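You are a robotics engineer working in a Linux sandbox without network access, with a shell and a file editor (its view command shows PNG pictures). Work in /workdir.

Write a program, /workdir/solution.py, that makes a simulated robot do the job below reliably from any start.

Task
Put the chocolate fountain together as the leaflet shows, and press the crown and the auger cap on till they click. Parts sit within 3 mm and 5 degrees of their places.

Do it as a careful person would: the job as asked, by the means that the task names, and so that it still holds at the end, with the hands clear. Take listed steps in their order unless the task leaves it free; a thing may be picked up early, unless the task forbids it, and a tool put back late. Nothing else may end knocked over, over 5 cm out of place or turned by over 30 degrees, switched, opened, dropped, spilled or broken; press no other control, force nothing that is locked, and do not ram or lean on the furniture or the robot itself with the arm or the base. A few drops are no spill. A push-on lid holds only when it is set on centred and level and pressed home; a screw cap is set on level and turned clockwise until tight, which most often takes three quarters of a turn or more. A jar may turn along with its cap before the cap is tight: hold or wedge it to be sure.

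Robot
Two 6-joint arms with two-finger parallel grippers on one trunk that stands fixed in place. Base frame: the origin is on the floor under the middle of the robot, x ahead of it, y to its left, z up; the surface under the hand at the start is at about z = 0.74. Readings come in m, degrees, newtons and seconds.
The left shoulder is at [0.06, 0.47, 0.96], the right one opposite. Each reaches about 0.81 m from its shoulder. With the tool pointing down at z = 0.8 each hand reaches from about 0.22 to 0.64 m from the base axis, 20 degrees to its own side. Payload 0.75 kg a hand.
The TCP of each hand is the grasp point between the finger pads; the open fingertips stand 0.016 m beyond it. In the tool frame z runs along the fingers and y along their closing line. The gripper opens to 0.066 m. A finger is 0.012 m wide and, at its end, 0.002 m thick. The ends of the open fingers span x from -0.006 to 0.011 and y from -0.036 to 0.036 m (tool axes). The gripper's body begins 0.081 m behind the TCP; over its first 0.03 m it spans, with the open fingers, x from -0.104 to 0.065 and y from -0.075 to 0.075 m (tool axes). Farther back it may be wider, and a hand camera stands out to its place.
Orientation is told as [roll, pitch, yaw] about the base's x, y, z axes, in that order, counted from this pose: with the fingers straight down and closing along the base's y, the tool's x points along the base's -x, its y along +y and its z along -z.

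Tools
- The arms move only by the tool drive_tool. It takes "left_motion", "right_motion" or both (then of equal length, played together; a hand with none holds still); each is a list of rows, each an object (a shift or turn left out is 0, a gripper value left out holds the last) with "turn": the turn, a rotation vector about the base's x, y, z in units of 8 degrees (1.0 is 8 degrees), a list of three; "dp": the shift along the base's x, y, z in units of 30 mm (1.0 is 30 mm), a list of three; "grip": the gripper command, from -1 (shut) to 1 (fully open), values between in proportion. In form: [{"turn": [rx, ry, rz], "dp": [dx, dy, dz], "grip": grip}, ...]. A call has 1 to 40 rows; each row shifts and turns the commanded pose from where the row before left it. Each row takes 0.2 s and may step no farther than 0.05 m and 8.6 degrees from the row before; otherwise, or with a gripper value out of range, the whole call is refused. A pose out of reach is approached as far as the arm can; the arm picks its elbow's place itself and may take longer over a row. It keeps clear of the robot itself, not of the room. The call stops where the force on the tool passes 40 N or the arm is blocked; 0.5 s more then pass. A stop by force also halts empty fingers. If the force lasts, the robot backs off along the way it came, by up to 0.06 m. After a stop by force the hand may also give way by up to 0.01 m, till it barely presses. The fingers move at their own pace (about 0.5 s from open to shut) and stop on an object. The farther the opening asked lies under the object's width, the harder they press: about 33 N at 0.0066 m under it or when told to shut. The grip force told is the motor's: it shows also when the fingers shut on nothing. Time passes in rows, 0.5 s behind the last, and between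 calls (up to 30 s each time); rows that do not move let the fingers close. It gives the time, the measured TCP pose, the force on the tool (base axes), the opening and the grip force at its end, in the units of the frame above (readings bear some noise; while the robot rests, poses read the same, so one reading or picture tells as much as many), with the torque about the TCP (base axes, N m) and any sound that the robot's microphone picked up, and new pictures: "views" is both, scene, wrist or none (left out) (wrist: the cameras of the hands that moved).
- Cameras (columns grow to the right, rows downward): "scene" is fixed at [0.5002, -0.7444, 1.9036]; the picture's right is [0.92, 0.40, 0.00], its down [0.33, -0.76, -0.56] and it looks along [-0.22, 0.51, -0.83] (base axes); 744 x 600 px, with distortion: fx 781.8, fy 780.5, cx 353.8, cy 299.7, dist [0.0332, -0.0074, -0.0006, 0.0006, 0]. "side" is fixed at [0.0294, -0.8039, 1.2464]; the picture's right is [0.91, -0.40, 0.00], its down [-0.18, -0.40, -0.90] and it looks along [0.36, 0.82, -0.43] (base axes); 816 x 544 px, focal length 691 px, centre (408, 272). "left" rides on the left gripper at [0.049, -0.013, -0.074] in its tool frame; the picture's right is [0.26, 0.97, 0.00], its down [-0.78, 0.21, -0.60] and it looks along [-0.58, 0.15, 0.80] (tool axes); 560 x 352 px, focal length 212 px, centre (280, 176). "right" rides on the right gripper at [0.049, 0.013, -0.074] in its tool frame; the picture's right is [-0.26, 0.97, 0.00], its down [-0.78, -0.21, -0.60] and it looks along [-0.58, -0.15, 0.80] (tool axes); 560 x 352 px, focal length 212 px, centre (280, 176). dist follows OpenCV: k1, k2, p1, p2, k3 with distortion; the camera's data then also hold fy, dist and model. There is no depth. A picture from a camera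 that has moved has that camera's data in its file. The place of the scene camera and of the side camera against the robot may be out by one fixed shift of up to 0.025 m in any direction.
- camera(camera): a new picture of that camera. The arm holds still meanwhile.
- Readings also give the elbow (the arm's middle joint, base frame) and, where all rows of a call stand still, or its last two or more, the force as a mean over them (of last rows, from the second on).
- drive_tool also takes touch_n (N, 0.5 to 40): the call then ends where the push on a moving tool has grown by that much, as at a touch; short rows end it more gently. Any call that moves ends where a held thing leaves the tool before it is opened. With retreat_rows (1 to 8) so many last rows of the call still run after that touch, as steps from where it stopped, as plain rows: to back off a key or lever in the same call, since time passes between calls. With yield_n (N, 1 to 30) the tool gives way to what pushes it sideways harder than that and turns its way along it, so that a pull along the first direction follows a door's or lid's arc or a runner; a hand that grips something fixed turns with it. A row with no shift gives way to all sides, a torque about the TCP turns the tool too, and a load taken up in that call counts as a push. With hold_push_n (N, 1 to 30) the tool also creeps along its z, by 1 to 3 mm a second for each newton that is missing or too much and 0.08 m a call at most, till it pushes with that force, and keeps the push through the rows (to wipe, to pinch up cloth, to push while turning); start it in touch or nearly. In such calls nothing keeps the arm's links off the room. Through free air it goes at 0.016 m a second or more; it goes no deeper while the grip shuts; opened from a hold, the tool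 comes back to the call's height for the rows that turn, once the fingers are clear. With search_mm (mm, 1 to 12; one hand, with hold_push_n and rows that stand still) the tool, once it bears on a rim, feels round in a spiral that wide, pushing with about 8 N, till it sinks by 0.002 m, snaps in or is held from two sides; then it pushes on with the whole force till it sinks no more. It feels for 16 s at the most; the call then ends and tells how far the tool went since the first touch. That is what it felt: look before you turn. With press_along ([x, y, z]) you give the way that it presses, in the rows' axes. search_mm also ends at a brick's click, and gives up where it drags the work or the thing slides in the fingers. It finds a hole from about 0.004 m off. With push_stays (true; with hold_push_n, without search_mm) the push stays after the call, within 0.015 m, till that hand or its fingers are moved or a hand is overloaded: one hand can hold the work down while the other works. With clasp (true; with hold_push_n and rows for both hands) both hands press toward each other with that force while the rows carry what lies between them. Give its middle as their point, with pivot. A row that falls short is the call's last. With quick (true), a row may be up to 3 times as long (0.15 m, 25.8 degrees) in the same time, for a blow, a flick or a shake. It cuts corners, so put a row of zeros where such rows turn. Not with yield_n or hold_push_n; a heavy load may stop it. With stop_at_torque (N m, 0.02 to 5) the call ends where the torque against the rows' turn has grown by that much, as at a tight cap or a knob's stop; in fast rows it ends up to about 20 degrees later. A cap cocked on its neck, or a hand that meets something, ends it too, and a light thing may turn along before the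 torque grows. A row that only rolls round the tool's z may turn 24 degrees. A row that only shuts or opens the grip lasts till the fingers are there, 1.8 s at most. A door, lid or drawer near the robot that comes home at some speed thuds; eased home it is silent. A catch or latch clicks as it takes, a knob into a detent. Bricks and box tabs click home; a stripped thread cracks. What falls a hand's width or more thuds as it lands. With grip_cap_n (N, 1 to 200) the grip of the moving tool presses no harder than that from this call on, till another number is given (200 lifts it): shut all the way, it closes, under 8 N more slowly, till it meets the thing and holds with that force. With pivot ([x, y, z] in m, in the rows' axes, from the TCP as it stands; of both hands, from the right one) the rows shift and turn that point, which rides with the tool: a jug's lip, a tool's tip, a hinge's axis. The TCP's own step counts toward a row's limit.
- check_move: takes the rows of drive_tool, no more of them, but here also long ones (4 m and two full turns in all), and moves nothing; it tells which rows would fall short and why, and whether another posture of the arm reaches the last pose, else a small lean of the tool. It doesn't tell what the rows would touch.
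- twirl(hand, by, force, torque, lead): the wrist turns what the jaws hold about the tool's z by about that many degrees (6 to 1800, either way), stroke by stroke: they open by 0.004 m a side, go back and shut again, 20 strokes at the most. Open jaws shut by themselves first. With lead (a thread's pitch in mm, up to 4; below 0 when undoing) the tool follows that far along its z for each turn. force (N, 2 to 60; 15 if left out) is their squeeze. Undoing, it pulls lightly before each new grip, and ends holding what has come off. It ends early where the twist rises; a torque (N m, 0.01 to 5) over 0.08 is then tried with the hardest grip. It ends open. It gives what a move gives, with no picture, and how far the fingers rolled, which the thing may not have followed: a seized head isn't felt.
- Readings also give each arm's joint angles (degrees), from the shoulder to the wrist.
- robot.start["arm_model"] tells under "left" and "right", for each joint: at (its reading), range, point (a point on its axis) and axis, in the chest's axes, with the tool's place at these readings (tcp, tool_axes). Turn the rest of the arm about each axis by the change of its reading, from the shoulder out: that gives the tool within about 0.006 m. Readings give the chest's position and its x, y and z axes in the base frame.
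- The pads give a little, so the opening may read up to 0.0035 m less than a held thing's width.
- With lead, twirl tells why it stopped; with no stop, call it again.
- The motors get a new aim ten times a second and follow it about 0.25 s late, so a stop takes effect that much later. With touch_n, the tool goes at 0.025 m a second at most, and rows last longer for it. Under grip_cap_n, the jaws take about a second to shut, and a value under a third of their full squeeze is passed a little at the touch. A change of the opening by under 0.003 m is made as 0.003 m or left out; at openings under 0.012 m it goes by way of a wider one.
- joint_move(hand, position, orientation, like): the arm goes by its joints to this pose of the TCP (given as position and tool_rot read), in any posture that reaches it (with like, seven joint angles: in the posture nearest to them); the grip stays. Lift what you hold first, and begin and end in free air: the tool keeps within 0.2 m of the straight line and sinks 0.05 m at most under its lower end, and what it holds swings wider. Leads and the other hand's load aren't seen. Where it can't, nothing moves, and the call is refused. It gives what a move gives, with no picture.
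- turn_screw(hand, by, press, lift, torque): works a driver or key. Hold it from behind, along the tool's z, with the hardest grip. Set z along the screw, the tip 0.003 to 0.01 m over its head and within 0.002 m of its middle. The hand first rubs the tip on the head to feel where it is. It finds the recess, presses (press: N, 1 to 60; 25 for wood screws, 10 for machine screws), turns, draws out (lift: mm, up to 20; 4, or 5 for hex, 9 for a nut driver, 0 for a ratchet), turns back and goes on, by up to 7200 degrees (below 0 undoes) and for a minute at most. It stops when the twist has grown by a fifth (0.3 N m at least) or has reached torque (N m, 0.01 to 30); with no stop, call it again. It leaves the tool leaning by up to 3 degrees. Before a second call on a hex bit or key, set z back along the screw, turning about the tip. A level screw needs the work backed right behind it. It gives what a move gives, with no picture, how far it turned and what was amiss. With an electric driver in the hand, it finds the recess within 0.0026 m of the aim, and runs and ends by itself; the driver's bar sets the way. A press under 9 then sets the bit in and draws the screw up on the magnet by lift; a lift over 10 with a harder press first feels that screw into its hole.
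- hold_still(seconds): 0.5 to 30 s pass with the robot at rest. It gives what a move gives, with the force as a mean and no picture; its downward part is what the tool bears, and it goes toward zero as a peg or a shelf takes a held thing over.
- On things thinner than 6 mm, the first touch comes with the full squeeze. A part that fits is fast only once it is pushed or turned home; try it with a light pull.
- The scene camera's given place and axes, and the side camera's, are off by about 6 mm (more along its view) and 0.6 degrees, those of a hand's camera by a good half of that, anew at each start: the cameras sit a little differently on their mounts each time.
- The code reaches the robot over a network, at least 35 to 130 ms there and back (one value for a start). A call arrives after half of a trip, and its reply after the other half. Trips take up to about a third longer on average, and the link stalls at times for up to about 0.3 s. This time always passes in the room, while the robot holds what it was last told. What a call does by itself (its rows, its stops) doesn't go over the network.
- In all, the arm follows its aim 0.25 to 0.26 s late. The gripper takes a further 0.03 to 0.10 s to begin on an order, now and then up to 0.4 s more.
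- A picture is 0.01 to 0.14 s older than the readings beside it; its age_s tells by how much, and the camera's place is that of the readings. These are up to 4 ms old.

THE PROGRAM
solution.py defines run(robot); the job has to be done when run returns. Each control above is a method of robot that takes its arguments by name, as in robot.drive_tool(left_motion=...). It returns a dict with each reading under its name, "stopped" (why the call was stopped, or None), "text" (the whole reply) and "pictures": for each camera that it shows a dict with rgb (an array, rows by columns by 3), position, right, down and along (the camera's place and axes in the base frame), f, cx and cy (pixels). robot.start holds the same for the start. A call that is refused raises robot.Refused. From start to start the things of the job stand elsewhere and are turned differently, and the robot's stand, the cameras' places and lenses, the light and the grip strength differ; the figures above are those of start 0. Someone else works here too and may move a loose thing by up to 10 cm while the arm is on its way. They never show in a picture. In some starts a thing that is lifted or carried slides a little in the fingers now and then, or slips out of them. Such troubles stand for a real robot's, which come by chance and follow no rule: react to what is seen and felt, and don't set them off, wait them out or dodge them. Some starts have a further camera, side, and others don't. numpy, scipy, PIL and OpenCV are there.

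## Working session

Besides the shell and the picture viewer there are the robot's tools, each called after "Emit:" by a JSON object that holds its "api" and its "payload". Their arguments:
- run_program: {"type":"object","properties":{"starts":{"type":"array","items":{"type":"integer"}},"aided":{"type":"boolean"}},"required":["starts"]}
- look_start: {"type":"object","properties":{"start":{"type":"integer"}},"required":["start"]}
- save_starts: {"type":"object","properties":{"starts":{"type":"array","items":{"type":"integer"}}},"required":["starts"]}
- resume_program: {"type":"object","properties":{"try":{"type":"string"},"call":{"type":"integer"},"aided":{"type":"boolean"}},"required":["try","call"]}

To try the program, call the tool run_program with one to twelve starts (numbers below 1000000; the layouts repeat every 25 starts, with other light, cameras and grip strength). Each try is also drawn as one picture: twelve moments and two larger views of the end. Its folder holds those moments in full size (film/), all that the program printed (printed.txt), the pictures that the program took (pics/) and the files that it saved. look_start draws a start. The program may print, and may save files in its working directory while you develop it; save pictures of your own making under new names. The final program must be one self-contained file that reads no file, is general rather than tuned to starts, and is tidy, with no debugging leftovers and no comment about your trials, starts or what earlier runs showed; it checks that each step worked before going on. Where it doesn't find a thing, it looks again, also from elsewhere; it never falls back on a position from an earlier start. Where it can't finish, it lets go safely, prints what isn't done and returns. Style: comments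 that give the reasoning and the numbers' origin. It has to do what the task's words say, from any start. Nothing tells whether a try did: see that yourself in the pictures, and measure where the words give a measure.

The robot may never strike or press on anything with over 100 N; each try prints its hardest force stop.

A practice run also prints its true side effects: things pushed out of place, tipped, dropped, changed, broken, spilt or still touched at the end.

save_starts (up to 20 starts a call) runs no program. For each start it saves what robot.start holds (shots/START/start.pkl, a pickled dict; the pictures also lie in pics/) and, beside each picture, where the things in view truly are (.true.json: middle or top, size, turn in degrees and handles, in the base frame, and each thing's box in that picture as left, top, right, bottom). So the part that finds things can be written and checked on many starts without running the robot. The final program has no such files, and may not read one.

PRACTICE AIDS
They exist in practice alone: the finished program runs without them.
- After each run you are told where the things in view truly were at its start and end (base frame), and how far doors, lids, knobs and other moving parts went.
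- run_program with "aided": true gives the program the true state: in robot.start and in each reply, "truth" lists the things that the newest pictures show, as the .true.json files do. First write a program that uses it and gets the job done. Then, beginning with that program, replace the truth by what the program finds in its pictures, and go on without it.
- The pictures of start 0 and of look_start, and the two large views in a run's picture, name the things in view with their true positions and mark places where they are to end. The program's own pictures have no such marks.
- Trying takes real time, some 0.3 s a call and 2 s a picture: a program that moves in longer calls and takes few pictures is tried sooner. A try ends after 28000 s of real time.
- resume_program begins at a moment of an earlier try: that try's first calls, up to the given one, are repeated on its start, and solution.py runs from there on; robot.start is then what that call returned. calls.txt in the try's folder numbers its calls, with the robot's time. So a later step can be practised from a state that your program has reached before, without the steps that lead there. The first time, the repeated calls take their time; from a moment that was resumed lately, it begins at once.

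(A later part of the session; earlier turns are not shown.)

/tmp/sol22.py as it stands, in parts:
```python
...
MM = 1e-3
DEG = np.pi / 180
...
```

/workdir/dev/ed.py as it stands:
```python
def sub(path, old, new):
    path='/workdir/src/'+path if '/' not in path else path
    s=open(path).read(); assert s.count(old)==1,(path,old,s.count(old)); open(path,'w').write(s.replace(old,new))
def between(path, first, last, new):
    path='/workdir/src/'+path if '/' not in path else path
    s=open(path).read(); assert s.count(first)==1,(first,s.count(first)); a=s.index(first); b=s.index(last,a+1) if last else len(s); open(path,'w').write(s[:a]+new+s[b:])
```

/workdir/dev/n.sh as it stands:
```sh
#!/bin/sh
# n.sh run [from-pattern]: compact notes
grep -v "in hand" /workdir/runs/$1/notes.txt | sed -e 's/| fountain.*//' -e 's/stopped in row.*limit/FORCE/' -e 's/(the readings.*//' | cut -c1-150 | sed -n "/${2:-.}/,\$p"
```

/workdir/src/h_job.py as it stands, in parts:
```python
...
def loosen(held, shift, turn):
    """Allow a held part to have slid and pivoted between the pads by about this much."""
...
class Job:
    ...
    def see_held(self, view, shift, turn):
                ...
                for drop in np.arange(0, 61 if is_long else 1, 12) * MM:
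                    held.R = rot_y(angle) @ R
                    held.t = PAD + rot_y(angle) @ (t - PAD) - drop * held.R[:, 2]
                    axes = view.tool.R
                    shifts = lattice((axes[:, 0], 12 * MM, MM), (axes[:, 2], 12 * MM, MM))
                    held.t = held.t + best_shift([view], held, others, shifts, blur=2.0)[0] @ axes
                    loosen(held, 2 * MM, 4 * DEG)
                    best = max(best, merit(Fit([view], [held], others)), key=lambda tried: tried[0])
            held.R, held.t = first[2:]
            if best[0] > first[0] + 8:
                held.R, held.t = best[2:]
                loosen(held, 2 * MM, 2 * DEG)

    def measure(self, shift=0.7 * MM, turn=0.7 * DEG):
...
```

Emit:
{"api": "run_program", "payload": {"starts": [5,9,16,17,18,19,20,21,22,23,24,25], "aided": true}}

```text
start 5: the program ran to its end; ended at 1048 s after 637 calls; force stops 2, the hardest at 61 N; side effects: none; picture: runs/025_start5/film.png
truly, at the start (base frame, m): fountain base middle [0.379, -0.145, 0.791], turned -91.0 degrees; auger bearing middle [0.413, 0.025, 0.744], turned -139.0 degrees; fountain auger middle [0.323, -0.026, 0.829], turned -96.0 degrees; fountain tower middle [0.425, 0.179, 0.824], turned -175.0 degrees; large tier middle [0.386, -0.339, 0.755], turned -96.0 degrees; tier spacer middle [0.312, 0.239, 0.746], turned -29.0 degrees; medium tier middle [0.28, -0.516, 0.755], turned -7.0 degrees; tier spacer middle [0.242, -0.406, 0.746], turned -168.0 degrees; small tier middle [0.307, 0.127, 0.755], turned 154.0 degrees; fountain crown middle [0.433, -0.497, 0.751], turned -8.0 degrees; auger cap middle [0.234, -0.018, 0.75], turned 173.0 degrees; leaflet middle [0.576, 0.065, 0.873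], turned 90.0 degrees; leaflet middle [0.588, -0.376, 0.873], turned -89.0 degrees; carousel post middle [0.464, -0.651, 0.819], turned -90.0 degrees
truly, at the end (base frame, m): fountain base middle [0.379, -0.145, 0.791], turned -91.0 degrees; fountain auger middle [0.379, -0.145, 0.915], turned -106.0 degrees; fountain tower middle [0.38, -0.145, 0.89], turned 162.0 degrees; large tier middle [0.38, -0.144, 0.861], turned -71.0 degrees; tier spacer middle [0.38, -0.145, 0.882], turned -8.0 degrees; medium tier middle [0.38, -0.145, 0.903], turned -42.0 degrees; tier spacer middle [0.38, -0.145, 0.924], turned 19.0 degrees; small tier middle [0.38, -0.145, 0.945], turned 132.0 degrees; fountain crown middle [0.38, -0.145, 0.975], turned 43.0 degrees; auger cap middle [0.379, -0.145, 1.002], turned 93.0 degrees; leaflet middle [0.588, -0.376, 0.873], turned -89.0 degrees; carousel post middle [0.464, -0.651, 0.819], turned -90.0 degrees; carousel spindle middle [0.464, -0.72, 0.832], turned -90.0 degrees; carousel candle middle [0.516, -0.651, 0.778], turned -90.0 degrees
Step 2: the fountain is not where it was.
Step 2: the right arm was stopped (stopped in row 5 (left hand): the arm was blocked (hand on the other arm); the commanded pose is now the measured one).
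Step 2: the left arm didn't get to where it was sent.
Step 5: the right arm was stopped (stopped in row 1 (right hand): the force on the tool passed its limit at 40 N (the readings are from after the stop); the commanded pose is now the measured one).
Step 5: the left arm was stopped (stopped in row 1 (left hand): the force on the tool passed its limit at 61 N (the readings are from after the stop); the commanded pose is now the measured one).
Step 5: the spacer is not to be seen.

start 9: the program ran to its end; ended at 696 s after 457 calls; force stops 2, the hardest at 40 N; side effects: none; picture: runs/025_start9/film.png
truly, at the start (base frame, m): fountain base middle [0.385, -0.1, 0.791], turned -90.0 degrees; auger bearing middle [0.252, 0.028, 0.744], turned -106.0 degrees; fountain auger middle [0.344, 0.073, 0.829], turned -112.0 degrees; fountain tower middle [0.29, 0.208, 0.824], turned -98.0 degrees; large tier middle [0.394, -0.28, 0.755], turned -98.0 degrees; tier spacer middle [0.367, 0.155, 0.746], turned 85.0 degrees; medium tier middle [0.317, -0.451, 0.755], turned 177.0 degrees; tier spacer middle [0.251, -0.287, 0.746], turned -132.0 degrees; small tier middle [0.324, 0.301, 0.755], turned -19.0 degrees; fountain crown middle [0.419, -0.389, 0.751], turned 176.0 degrees; auger cap middle [0.259, -0.119, 0.75], turned 25.0 degrees; leaflet middle [0.59, -0.33, 0.873], turned -89.0 degrees; leaflet middle [0.576, 0.115, 0.873], turned 90.0 degrees; carousel post middle [0.464, -0.601, 0.819], turned -90.0 degrees; carousel candle middle [0.516, -0.601, 0.778], turned -90.0 degrees; carousel spindle middle [0.464, -0.67, 0.832], turned -90.0 degrees
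truly, at the end (base frame, m): fountain base middle [0.385, -0.1, 0.791], turned -90.0 degrees; auger bearing middle [0.385, -0.099, 0.822], turned -154.0 degrees; fountain auger middle [0.385, -0.1, 0.915], turned -129.0 degrees; fountain tower middle [0.386, -0.1, 0.89], turned -108.0 degrees; large tier middle [0.386, -0.1, 0.861], turned -80.0 degrees; tier spacer middle [0.386, -0.1, 0.882], turned 77.0 degrees; medium tier middle [0.386, -0.099, 0.903], turned -137.0 degrees; tier spacer middle [0.386, -0.101, 0.924], turned 172.0 degrees; small tier middle [0.386, -0.1, 0.945], turned 1.0 degrees; fountain crown middle [0.386, -0.1, 0.975], turned -142.0 degrees; auger cap middle [0.385, -0.1, 1.002], turned 104.0 degrees; carousel post middle [0.464, -0.601, 0.819], turned -90.0 degrees; leaflet middle [0.59, -0.33, 0.873], turned -89.0 degrees; carousel spindle middle [0.464, -0.67, 0.832], turned -90.0 degrees; carousel candle middle [0.516, -0.601, 0.778], turned -90.0 degrees
Step 8: the left arm was stopped (stopped in row 6 (left hand): the force on the tool passed its limit at 40 N (the readings are from after the stop); the commanded pose is now the measured one).
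Step 8: the left arm was stopped (stopped in row 6 (left hand): the force on the tool passed its limit at 40 N (the readings are from after the stop); the commanded pose is now the measured one).

start 16: the program ran to its end; ended at 876 s after 599 calls; force stops 0; side effects: none; picture: runs/025_start16/film.png
truly, at the start (base frame, m): fountain base middle [0.485, 0.05, 0.791], turned -90.0 degrees; auger bearing middle [0.353, 0.127, 0.744], turned 108.0 degrees; fountain auger middle [0.519, 0.207, 0.829], turned -80.0 degrees; fountain tower middle [0.425, 0.414, 0.824], turned -177.0 degrees; large tier middle [0.529, -0.161, 0.755], turned -84.0 degrees; tier spacer middle [0.48, 0.28, 0.746], turned 10.0 degrees; medium tier middle [0.362, -0.247, 0.755], turned -75.0 degrees; tier spacer middle [0.329, -0.137, 0.746], turned 72.0 degrees; small tier middle [0.358, 0.32, 0.755], turned 148.0 degrees; fountain crown middle [0.444, -0.37, 0.751], turned -73.0 degrees; auger cap middle [0.335, -0.002, 0.75], turned -110.0 degrees; leaflet middle [0.676, 0.265, 0.873], turned 90.0 degrees; leaflet middle [0.714, -0.181, 0.873], turned -88.0 degrees
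truly, at the end (base frame, m): fountain base middle [0.485, 0.05, 0.791], turned -90.0 degrees; auger bearing middle [0.484, 0.05, 0.822], turned 69.0 degrees; fountain auger middle [0.485, 0.05, 0.915], turned -93.0 degrees; fountain tower middle [0.557, -0.046, 0.813], turned -99.0 degrees; large tier middle [0.529, -0.161, 0.755], turned -84.0 degrees; tier spacer middle [0.48, 0.28, 0.746], turned 10.0 degrees; medium tier middle [0.362, -0.247, 0.755], turned -75.0 degrees; tier spacer middle [0.329, -0.137, 0.746], turned 72.0 degrees; small tier middle [0.358, 0.32, 0.755], turned 148.0 degrees; fountain crown middle [0.444, -0.37, 0.751], turned -73.0 degrees; auger cap middle [0.335, -0.002, 0.75], turned -110.0 degrees; carousel post middle [0.564, -0.451, 0.819], turned -90.0 degrees; carousel spindle middle [0.564, -0.52, 0.832], turned -90.0 degrees; carousel post middle [0.564, -0.589, 0.819], turned -90.0 degrees
Step 3: the tower is not to be seen on the fountain.
Step 3: the tower is not to be seen.
Step 3: the tower is not to be seen.
Step 3: the tower is not to be seen.
Step 3: the tower is not to be seen.
Step 3: the tower is not to be seen.
Step 3: the tower is not to be seen.
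Step 3: the tower is not to be seen.
Not done: tower, large tier, spacer, medium tier, spacer, small tier, crown, cap.

start 17: the program ran to its end; ended at 890 s after 603 calls; force stops 0; side effects: none; picture: runs/025_start17/film.png
truly, at the start (base frame, m): fountain base middle [0.362, 0.064, 0.791], turned -101.0 degrees; auger bearing middle [0.299, -0.078, 0.744], turned -160.0 degrees; fountain auger middle [0.365, 0.234, 0.829], turned -79.0 degrees; fountain tower middle [0.416, 0.383, 0.824], turned 72.0 degrees; large tier middle [0.397, -0.161, 0.755], turned -87.0 degrees; tier spacer middle [0.258, 0.246, 0.746], turned 8.0 degrees; medium tier middle [0.276, -0.332, 0.755], turned -169.0 degrees; tier spacer middle [0.253, -0.203, 0.746], turned -55.0 degrees; small tier middle [0.283, 0.322, 0.755], turned 179.0 degrees; fountain crown middle [0.393, -0.327, 0.751], turned -87.0 degrees; auger cap middle [0.428, -0.067, 0.75], turned 167.0 degrees; leaflet middle [0.602, -0.181, 0.873], turned -88.0 degrees; leaflet middle [0.576, 0.265, 0.873], turned 90.0 degrees
truly, at the end (base frame, m): fountain base middle [0.363, 0.064, 0.791], turned -101.0 degrees; auger bearing middle [0.363, 0.064, 0.822], turned 172.0 degrees; fountain auger middle [0.363, 0.064, 0.915], turned -108.0 degrees; fountain tower middle [0.251, 0.108, 0.813], turned 133.0 degrees; large tier middle [0.397, -0.161, 0.755], turned -87.0 degrees; tier spacer middle [0.258, 0.246, 0.746], turned 8.0 degrees; medium tier middle [0.276, -0.332, 0.755], turned -169.0 degrees; tier spacer middle [0.253, -0.203, 0.746], turned -55.0 degrees; small tier middle [0.283, 0.322, 0.755], turned 179.0 degrees; fountain crown middle [0.393, -0.327, 0.751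], turned -87.0 degrees; auger cap middle [0.428, -0.067, 0.75], turned 167.0 degrees; carousel post middle [0.464, -0.451, 0.819], turned -90.0 degrees; carousel spindle middle [0.464, -0.52, 0.832], turned -90.0 degrees; carousel post middle [0.464, -0.589, 0.819], turned -90.0 degrees; carousel candle middle [0.516, -0.451, 0.778], turned -90.0 degrees; carousel candle middle [0.516, -0.497, 0.778], turned -90.0 degrees
Step 3: the tower is not to be seen on the fountain.
Step 3: the tower is not to be seen.
Step 3: the tower is not to be seen.
Step 3: the tower is not to be seen.
Step 3: the tower is not to be seen.
Step 3: the tower is not to be seen.
Step 3: the tower is not to be seen.
Step 3: the tower is not to be seen.
Not done: tower, large tier, spacer, medium tier, spacer, small tier, crown, cap.

start 18: the program ran to its end; ended at 808 s after 602 calls; force stops 0; side effects: none; picture: runs/025_start18/film.png
truly, at the start (base frame, m): fountain base middle [0.485, -0.05, 0.791], turned -90.0 degrees; auger bearing middle [0.403, 0.081, 0.744], turned -173.0 degrees; fountain auger middle [0.489, 0.083, 0.829], turned -120.0 degrees; fountain tower middle [0.483, 0.338, 0.824], turned -62.0 degrees; large tier middle [0.51, -0.23, 0.755], turned -111.0 degrees; tier spacer middle [0.517, 0.221, 0.746], turned -107.0 degrees; medium tier middle [0.374, -0.278, 0.755], turned -91.0 degrees; tier spacer middle [0.424, -0.438, 0.746], turned 115.0 degrees; small tier middle [0.425, 0.19, 0.755], turned 0.0 degrees; fountain crown middle [0.507, -0.466, 0.751], turned -156.0 degrees; auger cap middle [0.312, -0.071, 0.75], turned 108.0 degrees; leaflet middle [0.676, 0.165, 0.873], turned 90.0 degrees; leaflet middle [0.711, -0.295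, 0.873], turned -88.0 degrees
truly, at the end (base frame, m): fountain base middle [0.485, -0.05, 0.791], turned -90.0 degrees; auger bearing middle [0.486, -0.05, 0.822], turned 155.0 degrees; fountain auger middle [0.485, -0.05, 0.915], turned -120.0 degrees; fountain tower middle [0.485, -0.05, 0.89], turned -102.0 degrees; large tier middle [0.486, -0.05, 0.861], turned -97.0 degrees; tier spacer middle [0.486, -0.05, 0.924], turned -127.0 degrees; medium tier middle [0.485, -0.049, 0.903], turned -72.0 degrees; tier spacer middle [0.486, -0.05, 0.882], turned 155.0 degrees; small tier middle [0.485, -0.051, 0.945], turned -13.0 degrees; fountain crown middle [0.485, -0.05, 0.975], turned -109.0 degrees; auger cap middle [0.485, -0.05, 1.002], turned 94.0 degrees; carousel post middle [0.564, -0.551, 0.819], turned -90.0 degrees; carousel spindle middle [0.564, -0.62, 0.832], turned -90.0 degrees
Step 6: the medium tier is not where it was.

start 19: the program ran to its end; ended at 303 s after 203 calls; force stops 5, the hardest at 54 N; side effects: none; picture: runs/025_start19/film.png
truly, at the start (base frame, m): fountain base middle [0.36, -0.028, 0.791], turned -91.0 degrees; auger bearing middle [0.428, 0.197, 0.744], turned 93.0 degrees; fountain auger middle [0.399, 0.108, 0.829], turned -66.0 degrees; fountain tower middle [0.367, 0.242, 0.824], turned -172.0 degrees; large tier middle [0.419, -0.196, 0.755], turned -90.0 degrees; tier spacer middle [0.302, 0.11, 0.746], turned -77.0 degrees; medium tier middle [0.276, -0.298, 0.755], turned -3.0 degrees; tier spacer middle [0.317, -0.192, 0.746], turned -165.0 degrees; small tier middle [0.374, 0.357, 0.755], turned 25.0 degrees; fountain crown middle [0.436, -0.371, 0.751], turned -20.0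 degrees; auger cap middle [0.239, -0.413, 0.75], turned 86.0 degrees; leaflet middle [0.597, -0.239, 0.873], turned -91.0 degrees; carousel post middle [0.464, -0.501, 0.819], turned -90.0 degrees; carousel candle middle [0.516, -0.501, 0.778], turned -90.0 degrees; leaflet middle [0.576, 0.215, 0.873], turned 90.0 degrees; carousel spindle middle [0.464, -0.57, 0.832], turned -90.0 degrees
truly, at the end (base frame, m): fountain base middle [0.364, -0.045, 0.791], turned -93.0 degrees; auger bearing middle [0.425, 0.22, 0.744], turned 115.0 degrees; fountain auger middle [0.401, -0.068, 0.836], turned -5.0 degrees; fountain tower middle [0.393, 0.259, 0.824], turned -168.0 degrees; large tier middle [0.419, -0.196, 0.755], turned -90.0 degrees; tier spacer middle [0.302, 0.11, 0.746], turned -77.0 degrees; medium tier middle [0.276, -0.298, 0.755], turned -3.0 degrees; tier spacer middle [0.317, -0.192, 0.746], turned -165.0 degrees; small tier middle [0.374, 0.357, 0.755], turned 25.0 degrees; fountain crown middle [0.436, -0.371, 0.751], turned -20.0 degrees; auger cap middle [0.239, -0.413, 0.75], turned 86.0 degrees; carousel post middle [0.464, -0.501, 0.819], turned -90.0 degrees; carousel spindle middle [0.464, -0.57, 0.832], turned -90.0 degrees; carousel candle middle [0.516, -0.501, 0.778], turned -90.0 degrees; carousel post middle [0.464, -0.639, 0.819], turned -90.0 degrees; carousel candle middle [0.516, -0.547, 0.778], turned -90.0 degrees
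Step 1: the left arm was stopped (stopped in row 2 (left hand): the force on the tool passed its limit at 40 N (the readings are from after the stop); the commanded pose is now the measured one).
Step 1: the left arm was stopped (stopped in row 9 (left hand): the force on the tool passed its limit at 43 N (the readings are from after the stop); the commanded pose is now the measured one).
Step 1: there is no place to put the bearing down.
Step 1: the left arm was stopped (stopped in row 9 (left hand): the force on the tool passed its limit at 40 N (the readings are from after the stop); the commanded pose is now the measured one).
Step 1: the fountain is not where it was.
Step 1: there is no place to put the bearing down.
Step 1: the left arm was stopped (stopped in row 15 (left hand): the force on the tool passed its limit at 42 N (the readings are from after the stop); the commanded pose is now the measured one).
Step 1: the left arm was stopped (stopped in row 14 (left hand): the force on the tool passed its limit at 54 N (the readings are from after the stop); the commanded pose is now the measured one).
Not done: bearing, auger, tower, large tier, spacer, medium tier, spacer, small tier, crown, cap.

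start 20: the program ran to its end; ended at 948 s after 601 calls; force stops 0; side effects: none; picture: runs/025_start20/film.png
truly, at the start (base frame, m): fountain base middle [0.385, 0.0, 0.791], turned -90.0 degrees; auger bearing middle [0.222, 0.058, 0.744], turned 60.0 degrees; fountain auger middle [0.366, 0.158, 0.829], turned -69.0 degrees; fountain tower middle [0.298, 0.33, 0.824], turned 36.0 degrees; large tier middle [0.412, -0.173, 0.755], turned -96.0 degrees; tier spacer middle [0.41, 0.323, 0.746], turned 91.0 degrees; medium tier middle [0.277, -0.322, 0.755], turned -105.0 degrees; tier spacer middle [0.291, -0.203, 0.746], turned -93.0 degrees; small tier middle [0.298, 0.24, 0.755], turned -90.0 degrees; fountain crown middle [0.43, -0.315, 0.751], turned -159.0 degrees; auger cap middle [0.243, -0.043, 0.75], turned -62.0 degrees; leaflet middle [0.607, -0.242, 0.873], turned -85.0 degrees; leaflet middle [0.576, 0.215, 0.873], turned 90.0 degrees; carousel post middle [0.464, -0.501, 0.819], turned -90.0 degrees; carousel candle middle [0.516, -0.501, 0.778], turned -90.0 degrees; carousel spindle middle [0.464, -0.57, 0.832], turned -90.0 degrees
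truly, at the end (base frame, m): fountain base middle [0.385, 0.0, 0.791], turned -90.0 degrees; auger bearing middle [0.385, 0.0, 0.822], turned 179.0 degrees; fountain auger middle [0.385, 0.0, 0.915], turned -71.0 degrees; fountain tower middle [0.386, 0.0, 0.89], turned -12.0 degrees; large tier middle [0.385, 0.0, 0.861], turned -80.0 degrees; tier spacer middle [0.387, 0.0, 0.882], turned 58.0 degrees; medium tier middle [0.386, 0.001, 0.903], turned -144.0 degrees; tier spacer middle [0.386, 0.0, 0.924], turned -131.0 degrees; small tier middle [0.386, 0.0, 0.945], turned -101.0 degrees; fountain crown middle [0.386, 0.0, 0.975], turned -112.0 degrees; auger cap middle [0.385, 0.0, 1.002], turned 122.0 degrees; carousel post middle [0.464, -0.501, 0.819], turned -90.0 degrees; carousel spindle middle [0.464, -0.57, 0.832], turned -90.0 degrees; carousel candle middle [0.516, -0.501, 0.778], turned -90.0 degrees; carousel post middle [0.464, -0.639, 0.819], turned -90.0 degrees; carousel candle middle [0.516, -0.547, 0.778], turned -90.0 degrees
Step 3: the tower hasn't gone down to its seat.
Step 5: the spacer is not where it was.
Step 9: the fingers didn't close well on the crown.

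start 21: the program ran to its end; ended at 723 s after 485 calls; force stops 1, the hardest at 40 N; side effects: cf tip is still touched; picture: runs/025_start21/film.png
truly, at the start (base frame, m): fountain base middle [0.517, 0.024, 0.791], turned -86.0 degrees; auger bearing middle [0.366, 0.023, 0.744], turned -10.0 degrees; fountain auger middle [0.536, 0.151, 0.829], turned -124.0 degrees; fountain tower middle [0.566, 0.301, 0.824], turned 102.0 degrees; large tier middle [0.545, -0.163, 0.755], turned -90.0 degrees; tier spacer middle [0.409, 0.177, 0.746], turned 154.0 degrees; medium tier middle [0.412, -0.311, 0.755], turned 89.0 degrees; tier spacer middle [0.391, -0.185, 0.746], turned 131.0 degrees; small tier middle [0.486, 0.332, 0.755], turned -83.0 degrees; fountain crown middle [0.533, -0.313, 0.751], turned -34.0 degrees; auger cap middle [0.366, 0.066, 0.75], turned -11.0 degrees
truly, at the end (base frame, m): fountain base middle [0.518, 0.024, 0.791], turned -86.0 degrees; auger bearing middle [0.518, 0.024, 0.822], turned 18.0 degrees; fountain auger middle [0.518, 0.024, 0.915], turned -145.0 degrees; fountain tower middle [0.518, 0.024, 0.89], turned 66.0 degrees; large tier middle [0.518, 0.025, 0.861], turned -80.0 degrees; tier spacer middle [0.518, 0.025, 0.882], turned 150.0 degrees; medium tier middle [0.519, 0.024, 0.903], turned 114.0 degrees; tier spacer middle [0.519, 0.025, 0.924], turned 137.0 degrees; small tier middle [0.518, 0.024, 0.945], turned -111.0 degrees; fountain crown middle [0.518, 0.024, 0.975], turned 9.0 degrees; auger cap middle [0.517, 0.023, 1.002], turned 3.0 degrees; leaflet middle [0.726, 0.215, 0.873], turned 90.0 degrees; leaflet middle [0.744, -0.222, 0.873], turned -91.0 degrees
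Traceback (most recent call last):
  File "solution.py", line 1831, in run
    else: _main(r)
          ~~~~~^^^
  File "solution.py", line 1782, in run
    Job(robot).work()
    ~~~~~~~~~~~~~~~^^
  File "solution.py", line 1773, in work
    self.advance()
    ~~~~~~~~~~~~^^
  File "solution.py", line 1857, in g
    r=f(s,*a,**k)
  File "solution.py", line 1743, in advance
    self.press(step)
    ~~~~~~~~~~^^^^^^
  File "solution.py", line 1857, in g
    r=f(s,*a,**k)
  File "solution.py", line 1722, in press
    arm.push(how.point, 42)
    ~~~~~~~~^^^^^^^^^^^^^^^
  File "solution.py", line 1858, in g
    if after: after(s,c,r,*a,**k)
              ~~~~~^^^^^^^^^^^^^^
  File "solution.py", line 1886, in <lambda>
    _wrap(Arm,'push',_push_before,lambda s,*a:_last.pop('push'))
                                              ~~~~~~~~~^^^^^^^^
KeyError: 'push'

start 22: the program ran to its end; ended at 952 s after 663 calls; force stops 1, the hardest at 40 N; side effects: none; picture: runs/025_start22/film.png
truly, at the start (base frame, m): fountain base middle [0.473, -0.047, 0.791], turned -88.0 degrees; auger bearing middle [0.352, 0.07, 0.744], turned 3.0 degrees; fountain auger middle [0.412, 0.091, 0.829], turned -82.0 degrees; fountain tower middle [0.502, 0.149, 0.824], turned 112.0 degrees; large tier middle [0.509, -0.232, 0.755], turned -82.0 degrees; tier spacer middle [0.377, 0.16, 0.746], turned -1.0 degrees; medium tier middle [0.364, -0.368, 0.755], turned -106.0 degrees; tier spacer middle [0.395, -0.199, 0.746], turned 143.0 degrees; small tier middle [0.511, 0.306, 0.755], turned 153.0 degrees; fountain crown middle [0.472, -0.352, 0.751], turned 112.0 degrees; auger cap middle [0.465, 0.089, 0.75], turned -16.0 degrees; leaflet middle [0.676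, 0.165, 0.873], turned 90.0 degrees; leaflet middle [0.71, -0.286, 0.873], turned -94.0 degrees
truly, at the end (base frame, m): fountain base middle [0.473, -0.047, 0.791], turned -88.0 degrees; auger bearing middle [0.473, -0.047, 0.822], turned -6.0 degrees; fountain auger middle [0.473, -0.047, 0.915], turned -84.0 degrees; fountain tower middle [0.473, -0.047, 0.89], turned 95.0 degrees; large tier middle [0.473, -0.047, 0.861], turned -65.0 degrees; tier spacer middle [0.472, -0.045, 0.974], turned 3.0 degrees; medium tier middle [0.474, -0.046, 0.903], turned -79.0 degrees; tier spacer middle [0.473, -0.047, 0.882], turned 150.0 degrees; small tier middle [0.511, 0.306, 0.755], turned 153.0 degrees; fountain crown middle [0.472, -0.352, 0.751], turned 112.0 degrees; auger cap middle [0.465, 0.089, 0.75], turned -16.0 degrees; carousel post middle [0.564, -0.551, 0.819], turned -90.0 degrees; carousel spindle middle [0.564, -0.62, 0.832], turned -90.0 degrees
Step 7: the left arm was stopped (stopped in row 1 (left hand): the force on the tool passed its limit at 40 N (the readings are from after the stop); the commanded pose is now the measured one).
Step 7: the spacer is gone from the hand.
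Step 7: the left arm was stopped (out of reach).
Step 7: the spacer is not to be seen.
Step 7: the spacer is not to be seen.
Step 7: the spacer is not to be seen.
Step 7: the spacer is not to be seen.
Step 7: the spacer is not to be seen.
Not done: spacer, small tier, crown, cap.

start 23: the program ran to its end; ended at 511 s after 346 calls; force stops 0; side effects: none; picture: runs/025_start23/film.png
truly, at the start (base frame, m): fountain base middle [0.415, 0.029, 0.791], turned -87.0 degrees; auger bearing middle [0.54, 0.242, 0.744], turned 41.0 degrees; fountain auger middle [0.437, 0.161, 0.829], turned -121.0 degrees; fountain tower middle [0.498, 0.411, 0.824], turned -179.0 degrees; large tier middle [0.509, -0.16, 0.755], turned -93.0 degrees; tier spacer middle [0.512, 0.314, 0.746], turned -45.0 degrees; medium tier middle [0.357, -0.25, 0.755], turned -87.0 degrees; tier spacer middle [0.322, 0.172, 0.746], turned -2.0 degrees; small tier middle [0.381, 0.309, 0.755], turned 140.0 degrees; fountain crown middle [0.535, -0.28, 0.751], turned -82.0 degrees; auger cap middle [0.316, -0.151, 0.75], turned 97.0 degrees; leaflet middle [0.676, 0.265, 0.873], turned 90.0 degrees; leaflet middle [0.703, -0.185, 0.873], turned -85.0 degrees; carousel post middle [0.564, -0.451, 0.819], turned -90.0 degrees
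truly, at the end (base frame, m): fountain base middle [0.415, 0.029, 0.791], turned -87.0 degrees; auger bearing middle [0.415, 0.029, 0.822], turned -16.0 degrees; fountain auger middle [0.347, 0.121, 0.754], turned 107.0 degrees; fountain tower middle [0.498, 0.411, 0.824], turned -179.0 degrees; large tier middle [0.509, -0.16, 0.755], turned -93.0 degrees; tier spacer middle [0.512, 0.314, 0.746], turned -45.0 degrees; medium tier middle [0.357, -0.25, 0.755], turned -87.0 degrees; tier spacer middle [0.322, 0.172, 0.746], turned -2.0 degrees; small tier middle [0.381, 0.309, 0.755], turned 140.0 degrees; fountain crown middle [0.535, -0.28, 0.751], turned -82.0 degrees; auger cap middle [0.316, -0.151, 0.75], turned 97.0 degrees; carousel post middle [0.564, -0.451, 0.819], turned -90.0 degrees; carousel spindle middle [0.564, -0.52, 0.832], turned -90.0 degrees; carousel candle middle [0.616, -0.451, 0.778], turned -90.0 degrees; leaflet middle [0.386, -0.77, 0.873], turned 90.0 degrees
Step 2: the auger is not where it was.
Step 2: the auger is not where it was.
Step 2: the auger is not where it was.
Step 2: the auger is not where it was.
Step 2: the auger is not where it was.
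Step 2: the auger is not where it was.
Step 2: the auger is not where it was.
Step 2: the auger is not where it was.
Not done: auger, tower, large tier, spacer, medium tier, spacer, small tier, crown, cap.

start 24: the program ran to its end; ended at 519 s after 358 calls; force stops 2, the hardest at 40 N; side effects: none; picture: runs/025_start24/film.png
truly, at the start (base frame, m): fountain base middle [0.385, -0.05, 0.791], turned -90.0 degrees; auger bearing middle [0.315, 0.091, 0.744], turned 144.0 degrees; fountain auger middle [0.442, 0.097, 0.829], turned -74.0 degrees; fountain tower middle [0.244, 0.248, 0.824], turned 35.0 degrees; large tier middle [0.415, -0.241, 0.755], turned -94.0 degrees; tier spacer middle [0.362, 0.241, 0.746], turned -90.0 degrees; medium tier middle [0.278, -0.392, 0.755], turned 88.0 degrees; tier spacer middle [0.308, -0.231, 0.746], turned 106.0 degrees; small tier middle [0.348, 0.328, 0.755], turned 34.0 degrees; fountain crown middle [0.404, -0.437, 0.751], turned -90.0 degrees; auger cap middle [0.277, 0.038, 0.75], turned -145.0 degrees; leaflet middle [0.576, 0.165, 0.873], turned 90.0 degrees; leaflet middle [0.591, -0.267, 0.873], turned -89.0 degrees; carousel post middle [0.464, -0.551, 0.819], turned -90.0 degrees
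truly, at the end (base frame, m): fountain base middle [0.385, -0.05, 0.791], turned -90.0 degrees; auger bearing middle [0.385, -0.051, 0.822], turned 115.0 degrees; fountain auger middle [0.385, -0.05, 0.915], turned -72.0 degrees; fountain tower middle [0.443, -0.056, 0.844], turned -50.0 degrees; large tier middle [0.415, -0.241, 0.755], turned -94.0 degrees; tier spacer middle [0.362, 0.241, 0.746], turned -90.0 degrees; medium tier middle [0.278, -0.392, 0.755], turned 88.0 degrees; tier spacer middle [0.308, -0.231, 0.746], turned 106.0 degrees; small tier middle [0.348, 0.328, 0.755], turned 34.0 degrees; fountain crown middle [0.404, -0.437, 0.751], turned -90.0 degrees; auger cap middle [0.277, 0.038, 0.75], turned -145.0 degrees; carousel post middle [0.462, -0.555, 0.819], turned -93.0 degrees; carousel spindle middle [0.463, -0.624, 0.832], turned -89.0 degrees; carousel candle middle [0.514, -0.554, 0.778], turned -89.0 degrees; carousel candle middle [0.515, -0.6, 0.778], turned -89.0 degrees; leaflet middle [0.591, -0.267, 0.873], turned -89.0 degrees
Step 3: the right arm was stopped (stopped in row 10 (right hand): the force on the tool passed its limit at 40 N (the readings are from after the stop); the commanded pose is now the measured one).
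Step 3: the right arm was stopped (out of reach).
Step 3: the right arm was stopped (stopped in row 10 (right hand): the force on the tool passed its limit at 40 N (the readings are from after the stop); the commanded pose is now the measured one).
Step 3: the right arm was stopped (out of reach).
Step 3: the tower is not to be seen on the fountain.
Step 3: the tower is not to be seen.
Step 3: the tower is not to be seen.
Step 3: the fingers didn't close well on the tower.
Not done: tower, large tier, spacer, medium tier, spacer, small tier, crown, cap.

start 25: the program ran to its end; ended at 1157 s after 705 calls; force stops 6, the hardest at 45 N; side effects: none; picture: runs/025_start25/film.png
truly, at the start (base frame, m): fountain base middle [0.361, 0.009, 0.791], turned -85.0 degrees; auger bearing middle [0.425, 0.183, 0.744], turned -55.0 degrees; fountain auger middle [0.359, 0.187, 0.829], turned -58.0 degrees; fountain tower middle [0.26, 0.336, 0.824], turned -78.0 degrees; large tier middle [0.405, -0.159, 0.755], turned -95.0 degrees; tier spacer middle [0.275, 0.191, 0.746], turned -179.0 degrees; medium tier middle [0.299, -0.335, 0.755], turned 154.0 degrees; tier spacer middle [0.301, -0.122, 0.746], turned -16.0 degrees; small tier middle [0.367, 0.342, 0.755], turned -112.0 degrees; fountain crown middle [0.426, -0.359, 0.751], turned 56.0 degrees; auger cap middle [0.405, -0.273, 0.75], turned -161.0 degrees; leaflet middle [0.576, 0.215, 0.873], turned 90.0 degrees; leaflet middle [0.584, -0.21, 0.873], turned -90.0 degrees; carousel post middle [0.464, -0.501, 0.819], turned -90.0 degrees; carousel candle middle [0.516, -0.501, 0.778], turned -90.0 degrees; carousel spindle middle [0.464, -0.57, 0.832], turned -90.0 degrees
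truly, at the end (base frame, m): fountain base middle [0.361, 0.012, 0.791], turned -89.0 degrees; fountain auger middle [0.361, 0.011, 0.915], turned -33.0 degrees; fountain tower middle [0.361, 0.011, 0.89], turned -137.0 degrees; large tier middle [0.361, 0.011, 0.861], turned -81.0 degrees; tier spacer middle [0.361, 0.011, 0.924], turned -136.0 degrees; medium tier middle [0.36, 0.011, 0.903], turned -178.0 degrees; tier spacer middle [0.361, 0.01, 0.882], turned -68.0 degrees; small tier middle [0.361, 0.011, 0.945], turned -145.0 degrees; fountain crown middle [0.361, 0.011, 0.975], turned 138.0 degrees; auger cap middle [0.361, 0.011, 1.002], turned -130.0 degrees; carousel post middle [0.464, -0.501, 0.819], turned -90.0 degrees; carousel spindle middle [0.464, -0.57, 0.832], turned -90.0 degrees; carousel candle middle [0.516, -0.501, 0.778], turned -90.0 degrees; carousel post middle [0.464, -0.639, 0.819], turned -90.0 degrees; carousel candle middle [0.516, -0.547, 0.778], turned -90.0 degrees; parts block middle [0.49, -0.57, 0.75], turned 90.0 degrees
Step 3: the left arm was stopped (stopped in row 3 (left hand): the force on the tool passed its limit at 40 N (the readings are from after the stop); the commanded pose is now the measured one).
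Step 3: the left arm was stopped (stopped in row 3 (left hand): the force on the tool passed its limit at 41 N (the readings are from after the stop); the commanded pose is now the measured one).
Step 3: the left arm was stopped (stopped in row 29 (left hand): the force on the tool passed its limit at 40 N (the readings are from after the stop); the commanded pose is now the measured one).
Step 3: the left arm was stopped (stopped in row 6 (left hand): the force on the tool passed its limit at 40 N (the readings are from after the stop); the commanded pose is now the measured one).
Step 3: the left arm was stopped (stopped in row 6 (left hand): the force on the tool passed its limit at 40 N (the readings are from after the stop); the commanded pose is now the measured one).
Step 3: the left arm was stopped (stopped in row 1 (left hand): the force on the tool passed its limit at 45 N (the readings are from after the stop); the commanded pose is now the measured one).
Step 3: the tower is not to be seen.
Step 5: the spacer is not where it was.
```

```bash
cd /workdir; sed -i "s/lambda s,\*a:_last.pop('push'))/lambda s,*a:_last.pop('push',None))/" dev/rec.py; for s in 16 17; do sed -n '/tower$/,$p' runs/025_start$s/notes.txt | head -32 | cut -c1-175; echo; done
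```

```text
== [call 85] t=132 tower
  pick tower left 90.0 [45.0, 0.0, 0.0] room 23.9 at [433.1, 414.1, 740.0]
  hover moved [5.1, -0.0, 1.2] 0.78/166
    settle z 91 x1 [0.5, 0.8, -0.5]
  in hand [0.8, -0.2, -7.0] turn [-0.0, -0.5, -0.1] 0.36/55 w 34.7
  in hand [0.3, 0.0, -0.3] turn [-0.1, 0.1, 0.0] 0.38/95 w 34.7
  see  [-0.7, -5.9, 223.1] [-0.6, 0.5] true [3.0, -7.0, 268.0] tilt 1 0.33/76 0.18/174 | fountain 0.00/0 0.78/308 inn [0.5, -0.7, 7.7] [-0.1, 0.3, -0.9]
    settle z 269 x2 [-0.2, 0.3, 0.9]
    settle z 226 x1 [0.7, 0.9, 0.8]
  in hand [0.3, 1.4, -0.2] turn [-0.1, -0.0, 0.4] 0.11/62 w 34.7
  see  [-31.3, 36.6, 177.5] [12.8, -14.2] true [5.0, -2.0, 272.0] tilt 1 0.05/87 0.06/159 | fountain 0.00/0 0.78/333 inn [1.7, -0.7, -1.3] [-0.4, 0.4, 0.4]
    settle z 224 x5 [-0.6, 1.1, 0.6]
    down z 213 [0.1, 0.1, 1.5] F [0.2, -0.5, 2.3]
  DIP tower left [0, 0] -5.5
    down z 202 [-0.2, 0.2, 0.2] F [1.7, 0.1, 2.7]
    down z 190 [-0.4, 0.3, -0.2] F [0.4, -0.7, 1.4]
    down z 178 [-0.5, -0.2, -1.8] F [1.9, 0.0, 3.2]
    down z 164 [-1.0, 0.2, -1.4] F [0.6, 0.5, 2.5]
    down z 151 [-1.1, 0.7, -0.4] F [1.2, 0.1, 2.3]
    down z 138 [-0.7, 0.6, -0.5] F [1.1, 0.2, 2.0]
    down z 126 [3.1, -3.3, 7.8] F [1.3, -1.4, 6.6]
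  in hand [39.0, 0.9, -115.5] turn [-0.0, 32.0, 0.2] 0.00/0 w 34.6
  see  [-85.9, 78.4, 145.5] [21.6, -20.0] true [-9.0, 9.0, 230.0] tilt 18 0.27/8 0.12/152 | fountain 0.00/0 0.61/381 inn [0.0, -0.1, 0.3] [-0.1, 0.0, 0.1]
    settle z 148 x6 [-0.6, -0.3, -0.1]
    down z 136 [0.6, -0.9, 0.2] F [1.0, -0.2, 2.8]
    down z 124 [-0.1, -0.7, 1.4] F [1.1, -1.5, 2.3]
    down z 114 [0.2, -0.5, 0.7] F [1.5, -0.3, 2.6]
    down z 102 [-0.5, -0.9, -0.3] F [0.9, -0.5, 2.7]
    down z 90 [-0.6, 0.0, -0.3] F [1.6, -0.6, 2.3]
    down z 78 [1.1, -1.2, 2.5] F [0.1, -1.0, 2.0]
    down z 68 [1.8, -3.8, 5.9] F [1.2, -3.3, 4.8]
    down z 62 [1.5, -3.5, 5.3] F [2.3, -4.0, 5.9]

== [call 103] t=148 tower
  pick tower left 110.0 [45.0, 0.0, 30.0] room 24.7 at [414.6, 382.8, 740.0]
  hover moved [-1.3, 3.3, -0.1] 0.50/159
    settle z 110 x1 [-0.1, -0.3, -0.1]
  in hand [-6.3, 0.2, -4.6] turn [-0.2, -0.1, -0.3] 0.47/89 w 35.7
  in hand [-0.4, 0.2, 1.1] turn [-0.0, -1.0, 0.0] 0.51/98 w 35.7
  see  [10.2, -7.6, 239.6] [-3.4, 3.0] true [7.0, -3.0, 264.0] tilt 0 0.38/138 0.08/131 | fountain 0.00/0 0.76/359 inn [-0.1, -0.8, 9.6] [0.3, -0.2, -0.8]
    settle z 269 x2 [-0.7, -0.1, -1.7]
    settle z 226 x1 [-0.4, -0.3, 0.4]
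  in hand [2.1, -0.3, -0.9] turn [0.1, 0.5, -0.2] 0.26/72 w 35.7
  see  [-0.1, 38.0, 196.8] [2.3, -15.2] true [4.0, -3.0, 251.0] tilt 5 0.07/89 0.18/156 | fountain 0.00/0 0.75/375 inn [4.8, -2.1, 4.1] [-0.8, 0.3, 0.3]
    settle z 224 x1 [0.3, -0.6, -1.2]
    down z 213 [-0.8, -0.5, 0.4] F [1.5, -1.2, 2.6]
  DIP tower left [0, 0] -6.6
    down z 201 [2.4, -4.1, 6.2] F [1.2, -2.9, 6.5]
    down z 195 [3.6, -7.1, 12.1] F [2.0, -3.3, 11.6]
  in hand [-74.2, 0.1, 48.0] turn [0.5, -32.5, 0.4] 0.00/0 w 35.7
  see  [57.9, -63.5, 244.2] [-21.4, 23.6] true [-1.0, -1.0, 266.0] tilt 14 0.36/127 0.13/135 | fountain 0.00/0 0.66/389 inn [-0.2, 0.1, -0.2] [-0.2, 0.1, 0.5]
    settle z 247 x4 [0.5, 0.0, 0.2]
    down z 235 [1.2, -0.8, 3.2] F [8.6, -11.9, 6.0]
    down z 226 [0.9, -0.7, 0.7] F [8.5, -12.1, 5.5]
    down z 215 [-0.3, -0.8, -0.6] F [8.8, -11.6, 5.1]
    down z 203 [-1.3, 0.5, -0.4] F [8.5, -10.8, 4.2]
    down z 190 [-0.7, -0.6, -0.9] F [8.5, -10.6, 3.2]
    down z 177 [-2.1, -1.5, 0.7] F [7.5, -9.3, 3.1]
    down z 166 [-1.9, -1.2, 1.8] F [6.3, -10.1, 2.1]
    down z 156 [-1.9, -0.9, -0.3] F [7.5, -9.1, 2.0]
    down z 144 [-1.9, -0.6, -0.5] F [7.6, -9.7, 1.6]
    down z 131 [-1.9, -0.7, -0.8] F [6.6, -9.4, 1.6]
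    down z 118 [-1.1, -1.8, 3.0] F [5.2, -7.4, 1.0]
    down z 109 [-1.8, -1.8, 1.4] F [7.0, -9.4, 1.6]
    down z 99 [-3.2, -1.8, 0.2] F [0.0, -0.1, 3.9]
```

```bash
cd /workdir && PYTHONPATH=dev python - <<'E'
from ed import *
sub('h_job.py','''            held.R, held.t = first[2:]
            if best[0] > first[0] + 8:
                held.R, held.t = best[2:]
                loosen(held, 2 * MM, 2 * DEG)
''','''            held.R, held.t = (best if best[0] > first[0] + 8 else first)[2:]
            loosen(held, 2 * MM, 2 * DEG)
''')
E
sh dev/n.sh 025_start19 | head -40 | cut -c1-170; echo; sh dev/n.sh 025_start23 | head -40 | cut -c1-170
```

```text
-- recover [call 0]
== [call 6] t=7 bearing
  locate True 14 views 0.75/7468 base [358.5, -27.8, 740.0] [('tow', 0.83), ('lar', 0.8), ('med', 0.78), ('sma', 0.78), ('cap', 0.76), ('spa', 0.73), 
  pick tower left 90.0 [50.0, 0.0, 0.0] room 30.5 at [364.7, 243.2, 740.0]
  hover moved [0.5, -1.3, -0.1] 0.84/167
    settle z 90 x1 [0.6, 0.4, -1.1]
  set down at [390.0, 260.0, 740.0]
    settle z 5 x1 [0.3, 0.9, -0.3]
    down z -4 [2.7, -1.6, 4.4] F [-3.3, 1.2, 11.2]
  pick bearing left 8.0 [45.0, 0.0, 75.0] room 10.3 at [426.1, 198.0, 740.0]
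  hover moved [0.1, 2.0, -0.2] 0.74/79
    settle z 8 x5 [3.2, -2.5, 6.9]
  see  [-3.8, 5.3, 107.7] [11.3, -14.4]  0.16/55 0.32/25 
    settle z 108 x4 [0.1, 0.7, -1.5]
  see  [-0.2, -1.7, 122.5] [-9.3, 7.6]  0.26/49 0.30/46 
    settle z 106 x5 [4.4, -3.1, 10.7]
    down z 95 [5.6, -5.2, 20.2] F [-0.9, 5.6, 28.8]
  DIP bearing left [0, 0] 13.2
    settle z 108 x14 [1.5, -2.0, 8.0]
  see  [4.1, -3.1, 115.5] [16.0, -14.1]  0.12/116 0.24/54 
    settle z 106 x5 [1.0, -2.9, 8.3]
  !! drive_tool FORCE at 40 N 
  TROUBLE the left arm was stopped (FORCE at 40 N 
-- recover [call 110]
== [call 121] t=189 bearing
  !! drive_tool FORCE at 43 N 
  TROUBLE the left arm was stopped (FORCE at 43 N 
-- recover [call 126]
  TROUBLE there is no place to put the bearing down 0.59/984
-- recover [call 130]
== [call 134] t=205 bearing
  !! drive_tool FORCE at 40 N 
  TROUBLE the left arm was stopped (FORCE at 40 N 
-- recover [call 139]
== [call 143] t=217 bearing
  TROUBLE the fountain is not where it was 0.16/511
-- recover [call 155]
  TROUBLE there is no place to put the bearing down 0.16/511
-- recover [call 168]
== [call 172] t=250 bearing

-- recover [call 0]
== [call 6] t=8 bearing
  locate True 14 views 0.75/8297 base [413.4, 26.0, 740.2] [('lar', 0.89), ('med', 0.86), ('cro', 0.81), ('cap', 0.81), ('sma', 0.81), ('bea', 0.8), (
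  pick bearing left 8.0 [40.0, 0.0, 30.0] room 15.3 at [542.2, 236.7, 740.0]
  hover moved [-1.8, -2.7, -0.2] 0.73/83
    settle z 8 x2 [-0.1, 0.4, -0.1]
  see  [-4.4, 0.3, 110.7] [0.6, 0.2] true [-5.0, 1.0, 110.0] tilt 0 0.78/92 0.76/24 
    settle z 108 x1 [0.5, 1.4, -1.4]
  see  [0.5, 1.5, 106.6] [-0.5, -0.0] true [0.0, 2.0, 106.0] tilt 1 0.73/91 0.81/23 
    settle z 106 x5 [0.2, -0.0, -0.2]
    down z 95 [0.1, -0.5, -0.8] F [0.6, -0.3, 3.1]
  DIP bearing left [0, 0] -7.8
    down z 82 [-0.1, -0.3, 0.7] F [1.8, -2.3, 3.6]
    down z 73 [0.8, -1.1, 5.2] F [-6.0, 9.1, 14.3]
  released
  see  [0.3, -0.5, 77.6] [-0.8, 0.1] true [0.0, 0.0, 78.0] tilt 0 0.67/73 0.81/46 
== [call 64] t=100 auger
  pick auger right 120.0 [40.0, 0.0, -15.0] room 20.3 at [562.5, -460.3, 740.0]
  TROUBLE the auger is not where it was 0.28/190
-- recover [call 67]
== [call 72] t=122 auger
  locate True 14 views 0.75/8030 base [412.9, 25.8, 740.1] [('lar', 0.88), ('med', 0.85), ('sma', 0.84), ('cap', 0.81), ('cro', 0.8), ('spa', 0.7), ('
  pick auger right 120.0 [40.0, 0.0, -15.0] room 23.8 at [561.1, -455.6, 740.0]
  TROUBLE the auger is not where it was 0.25/165
-- recover [call 106]
== [call 111] t=178 auger
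  locate True 14 views 0.74/8096 base [413.3, 25.5, 740.1] [('lar', 0.88), ('med', 0.85), ('cap', 0.83), ('sma', 0.83), ('cro', 0.82), ('tow', 0.8), (
  pick auger right 100.0 [40.0, 0.0, -15.0] room 20.9 at [615.2, -465.7, 740.0]
  TROUBLE the auger is not where it was 0.27/249
-- recover [call 145]
== [call 150] t=233 auger
  locate True 14 views 0.75/8110 base [413.6, 25.3, 740.1] [('lar', 0.87), ('med', 0.85), ('cap', 0.84), ('sma', 0.83), ('cro', 0.81), ('tow', 0.81), 
  pick auger right 120.0 [40.0, 0.0, 15.0] room 36.0 at [561.7, -460.6, 740.0]
  TROUBLE the auger is not where it was 0.27/196
-- recover [call 184]
== [call 189] t=288 auger
  locate True 14 views 0.75/8082 base [414.0, 24.9, 740.2] [('lar', 0.87), ('med', 0.86), ('sma', 0.86), ('cap', 0.85), ('tow', 0.82), ('cro', 0.82), 
  pick auger right 120.0 [40.0, 0.0, 15.0] room 34.8 at [562.9, -461.3, 740.0]
  TROUBLE the auger is not where it was 0.23/207
-- recover [call 223]
```

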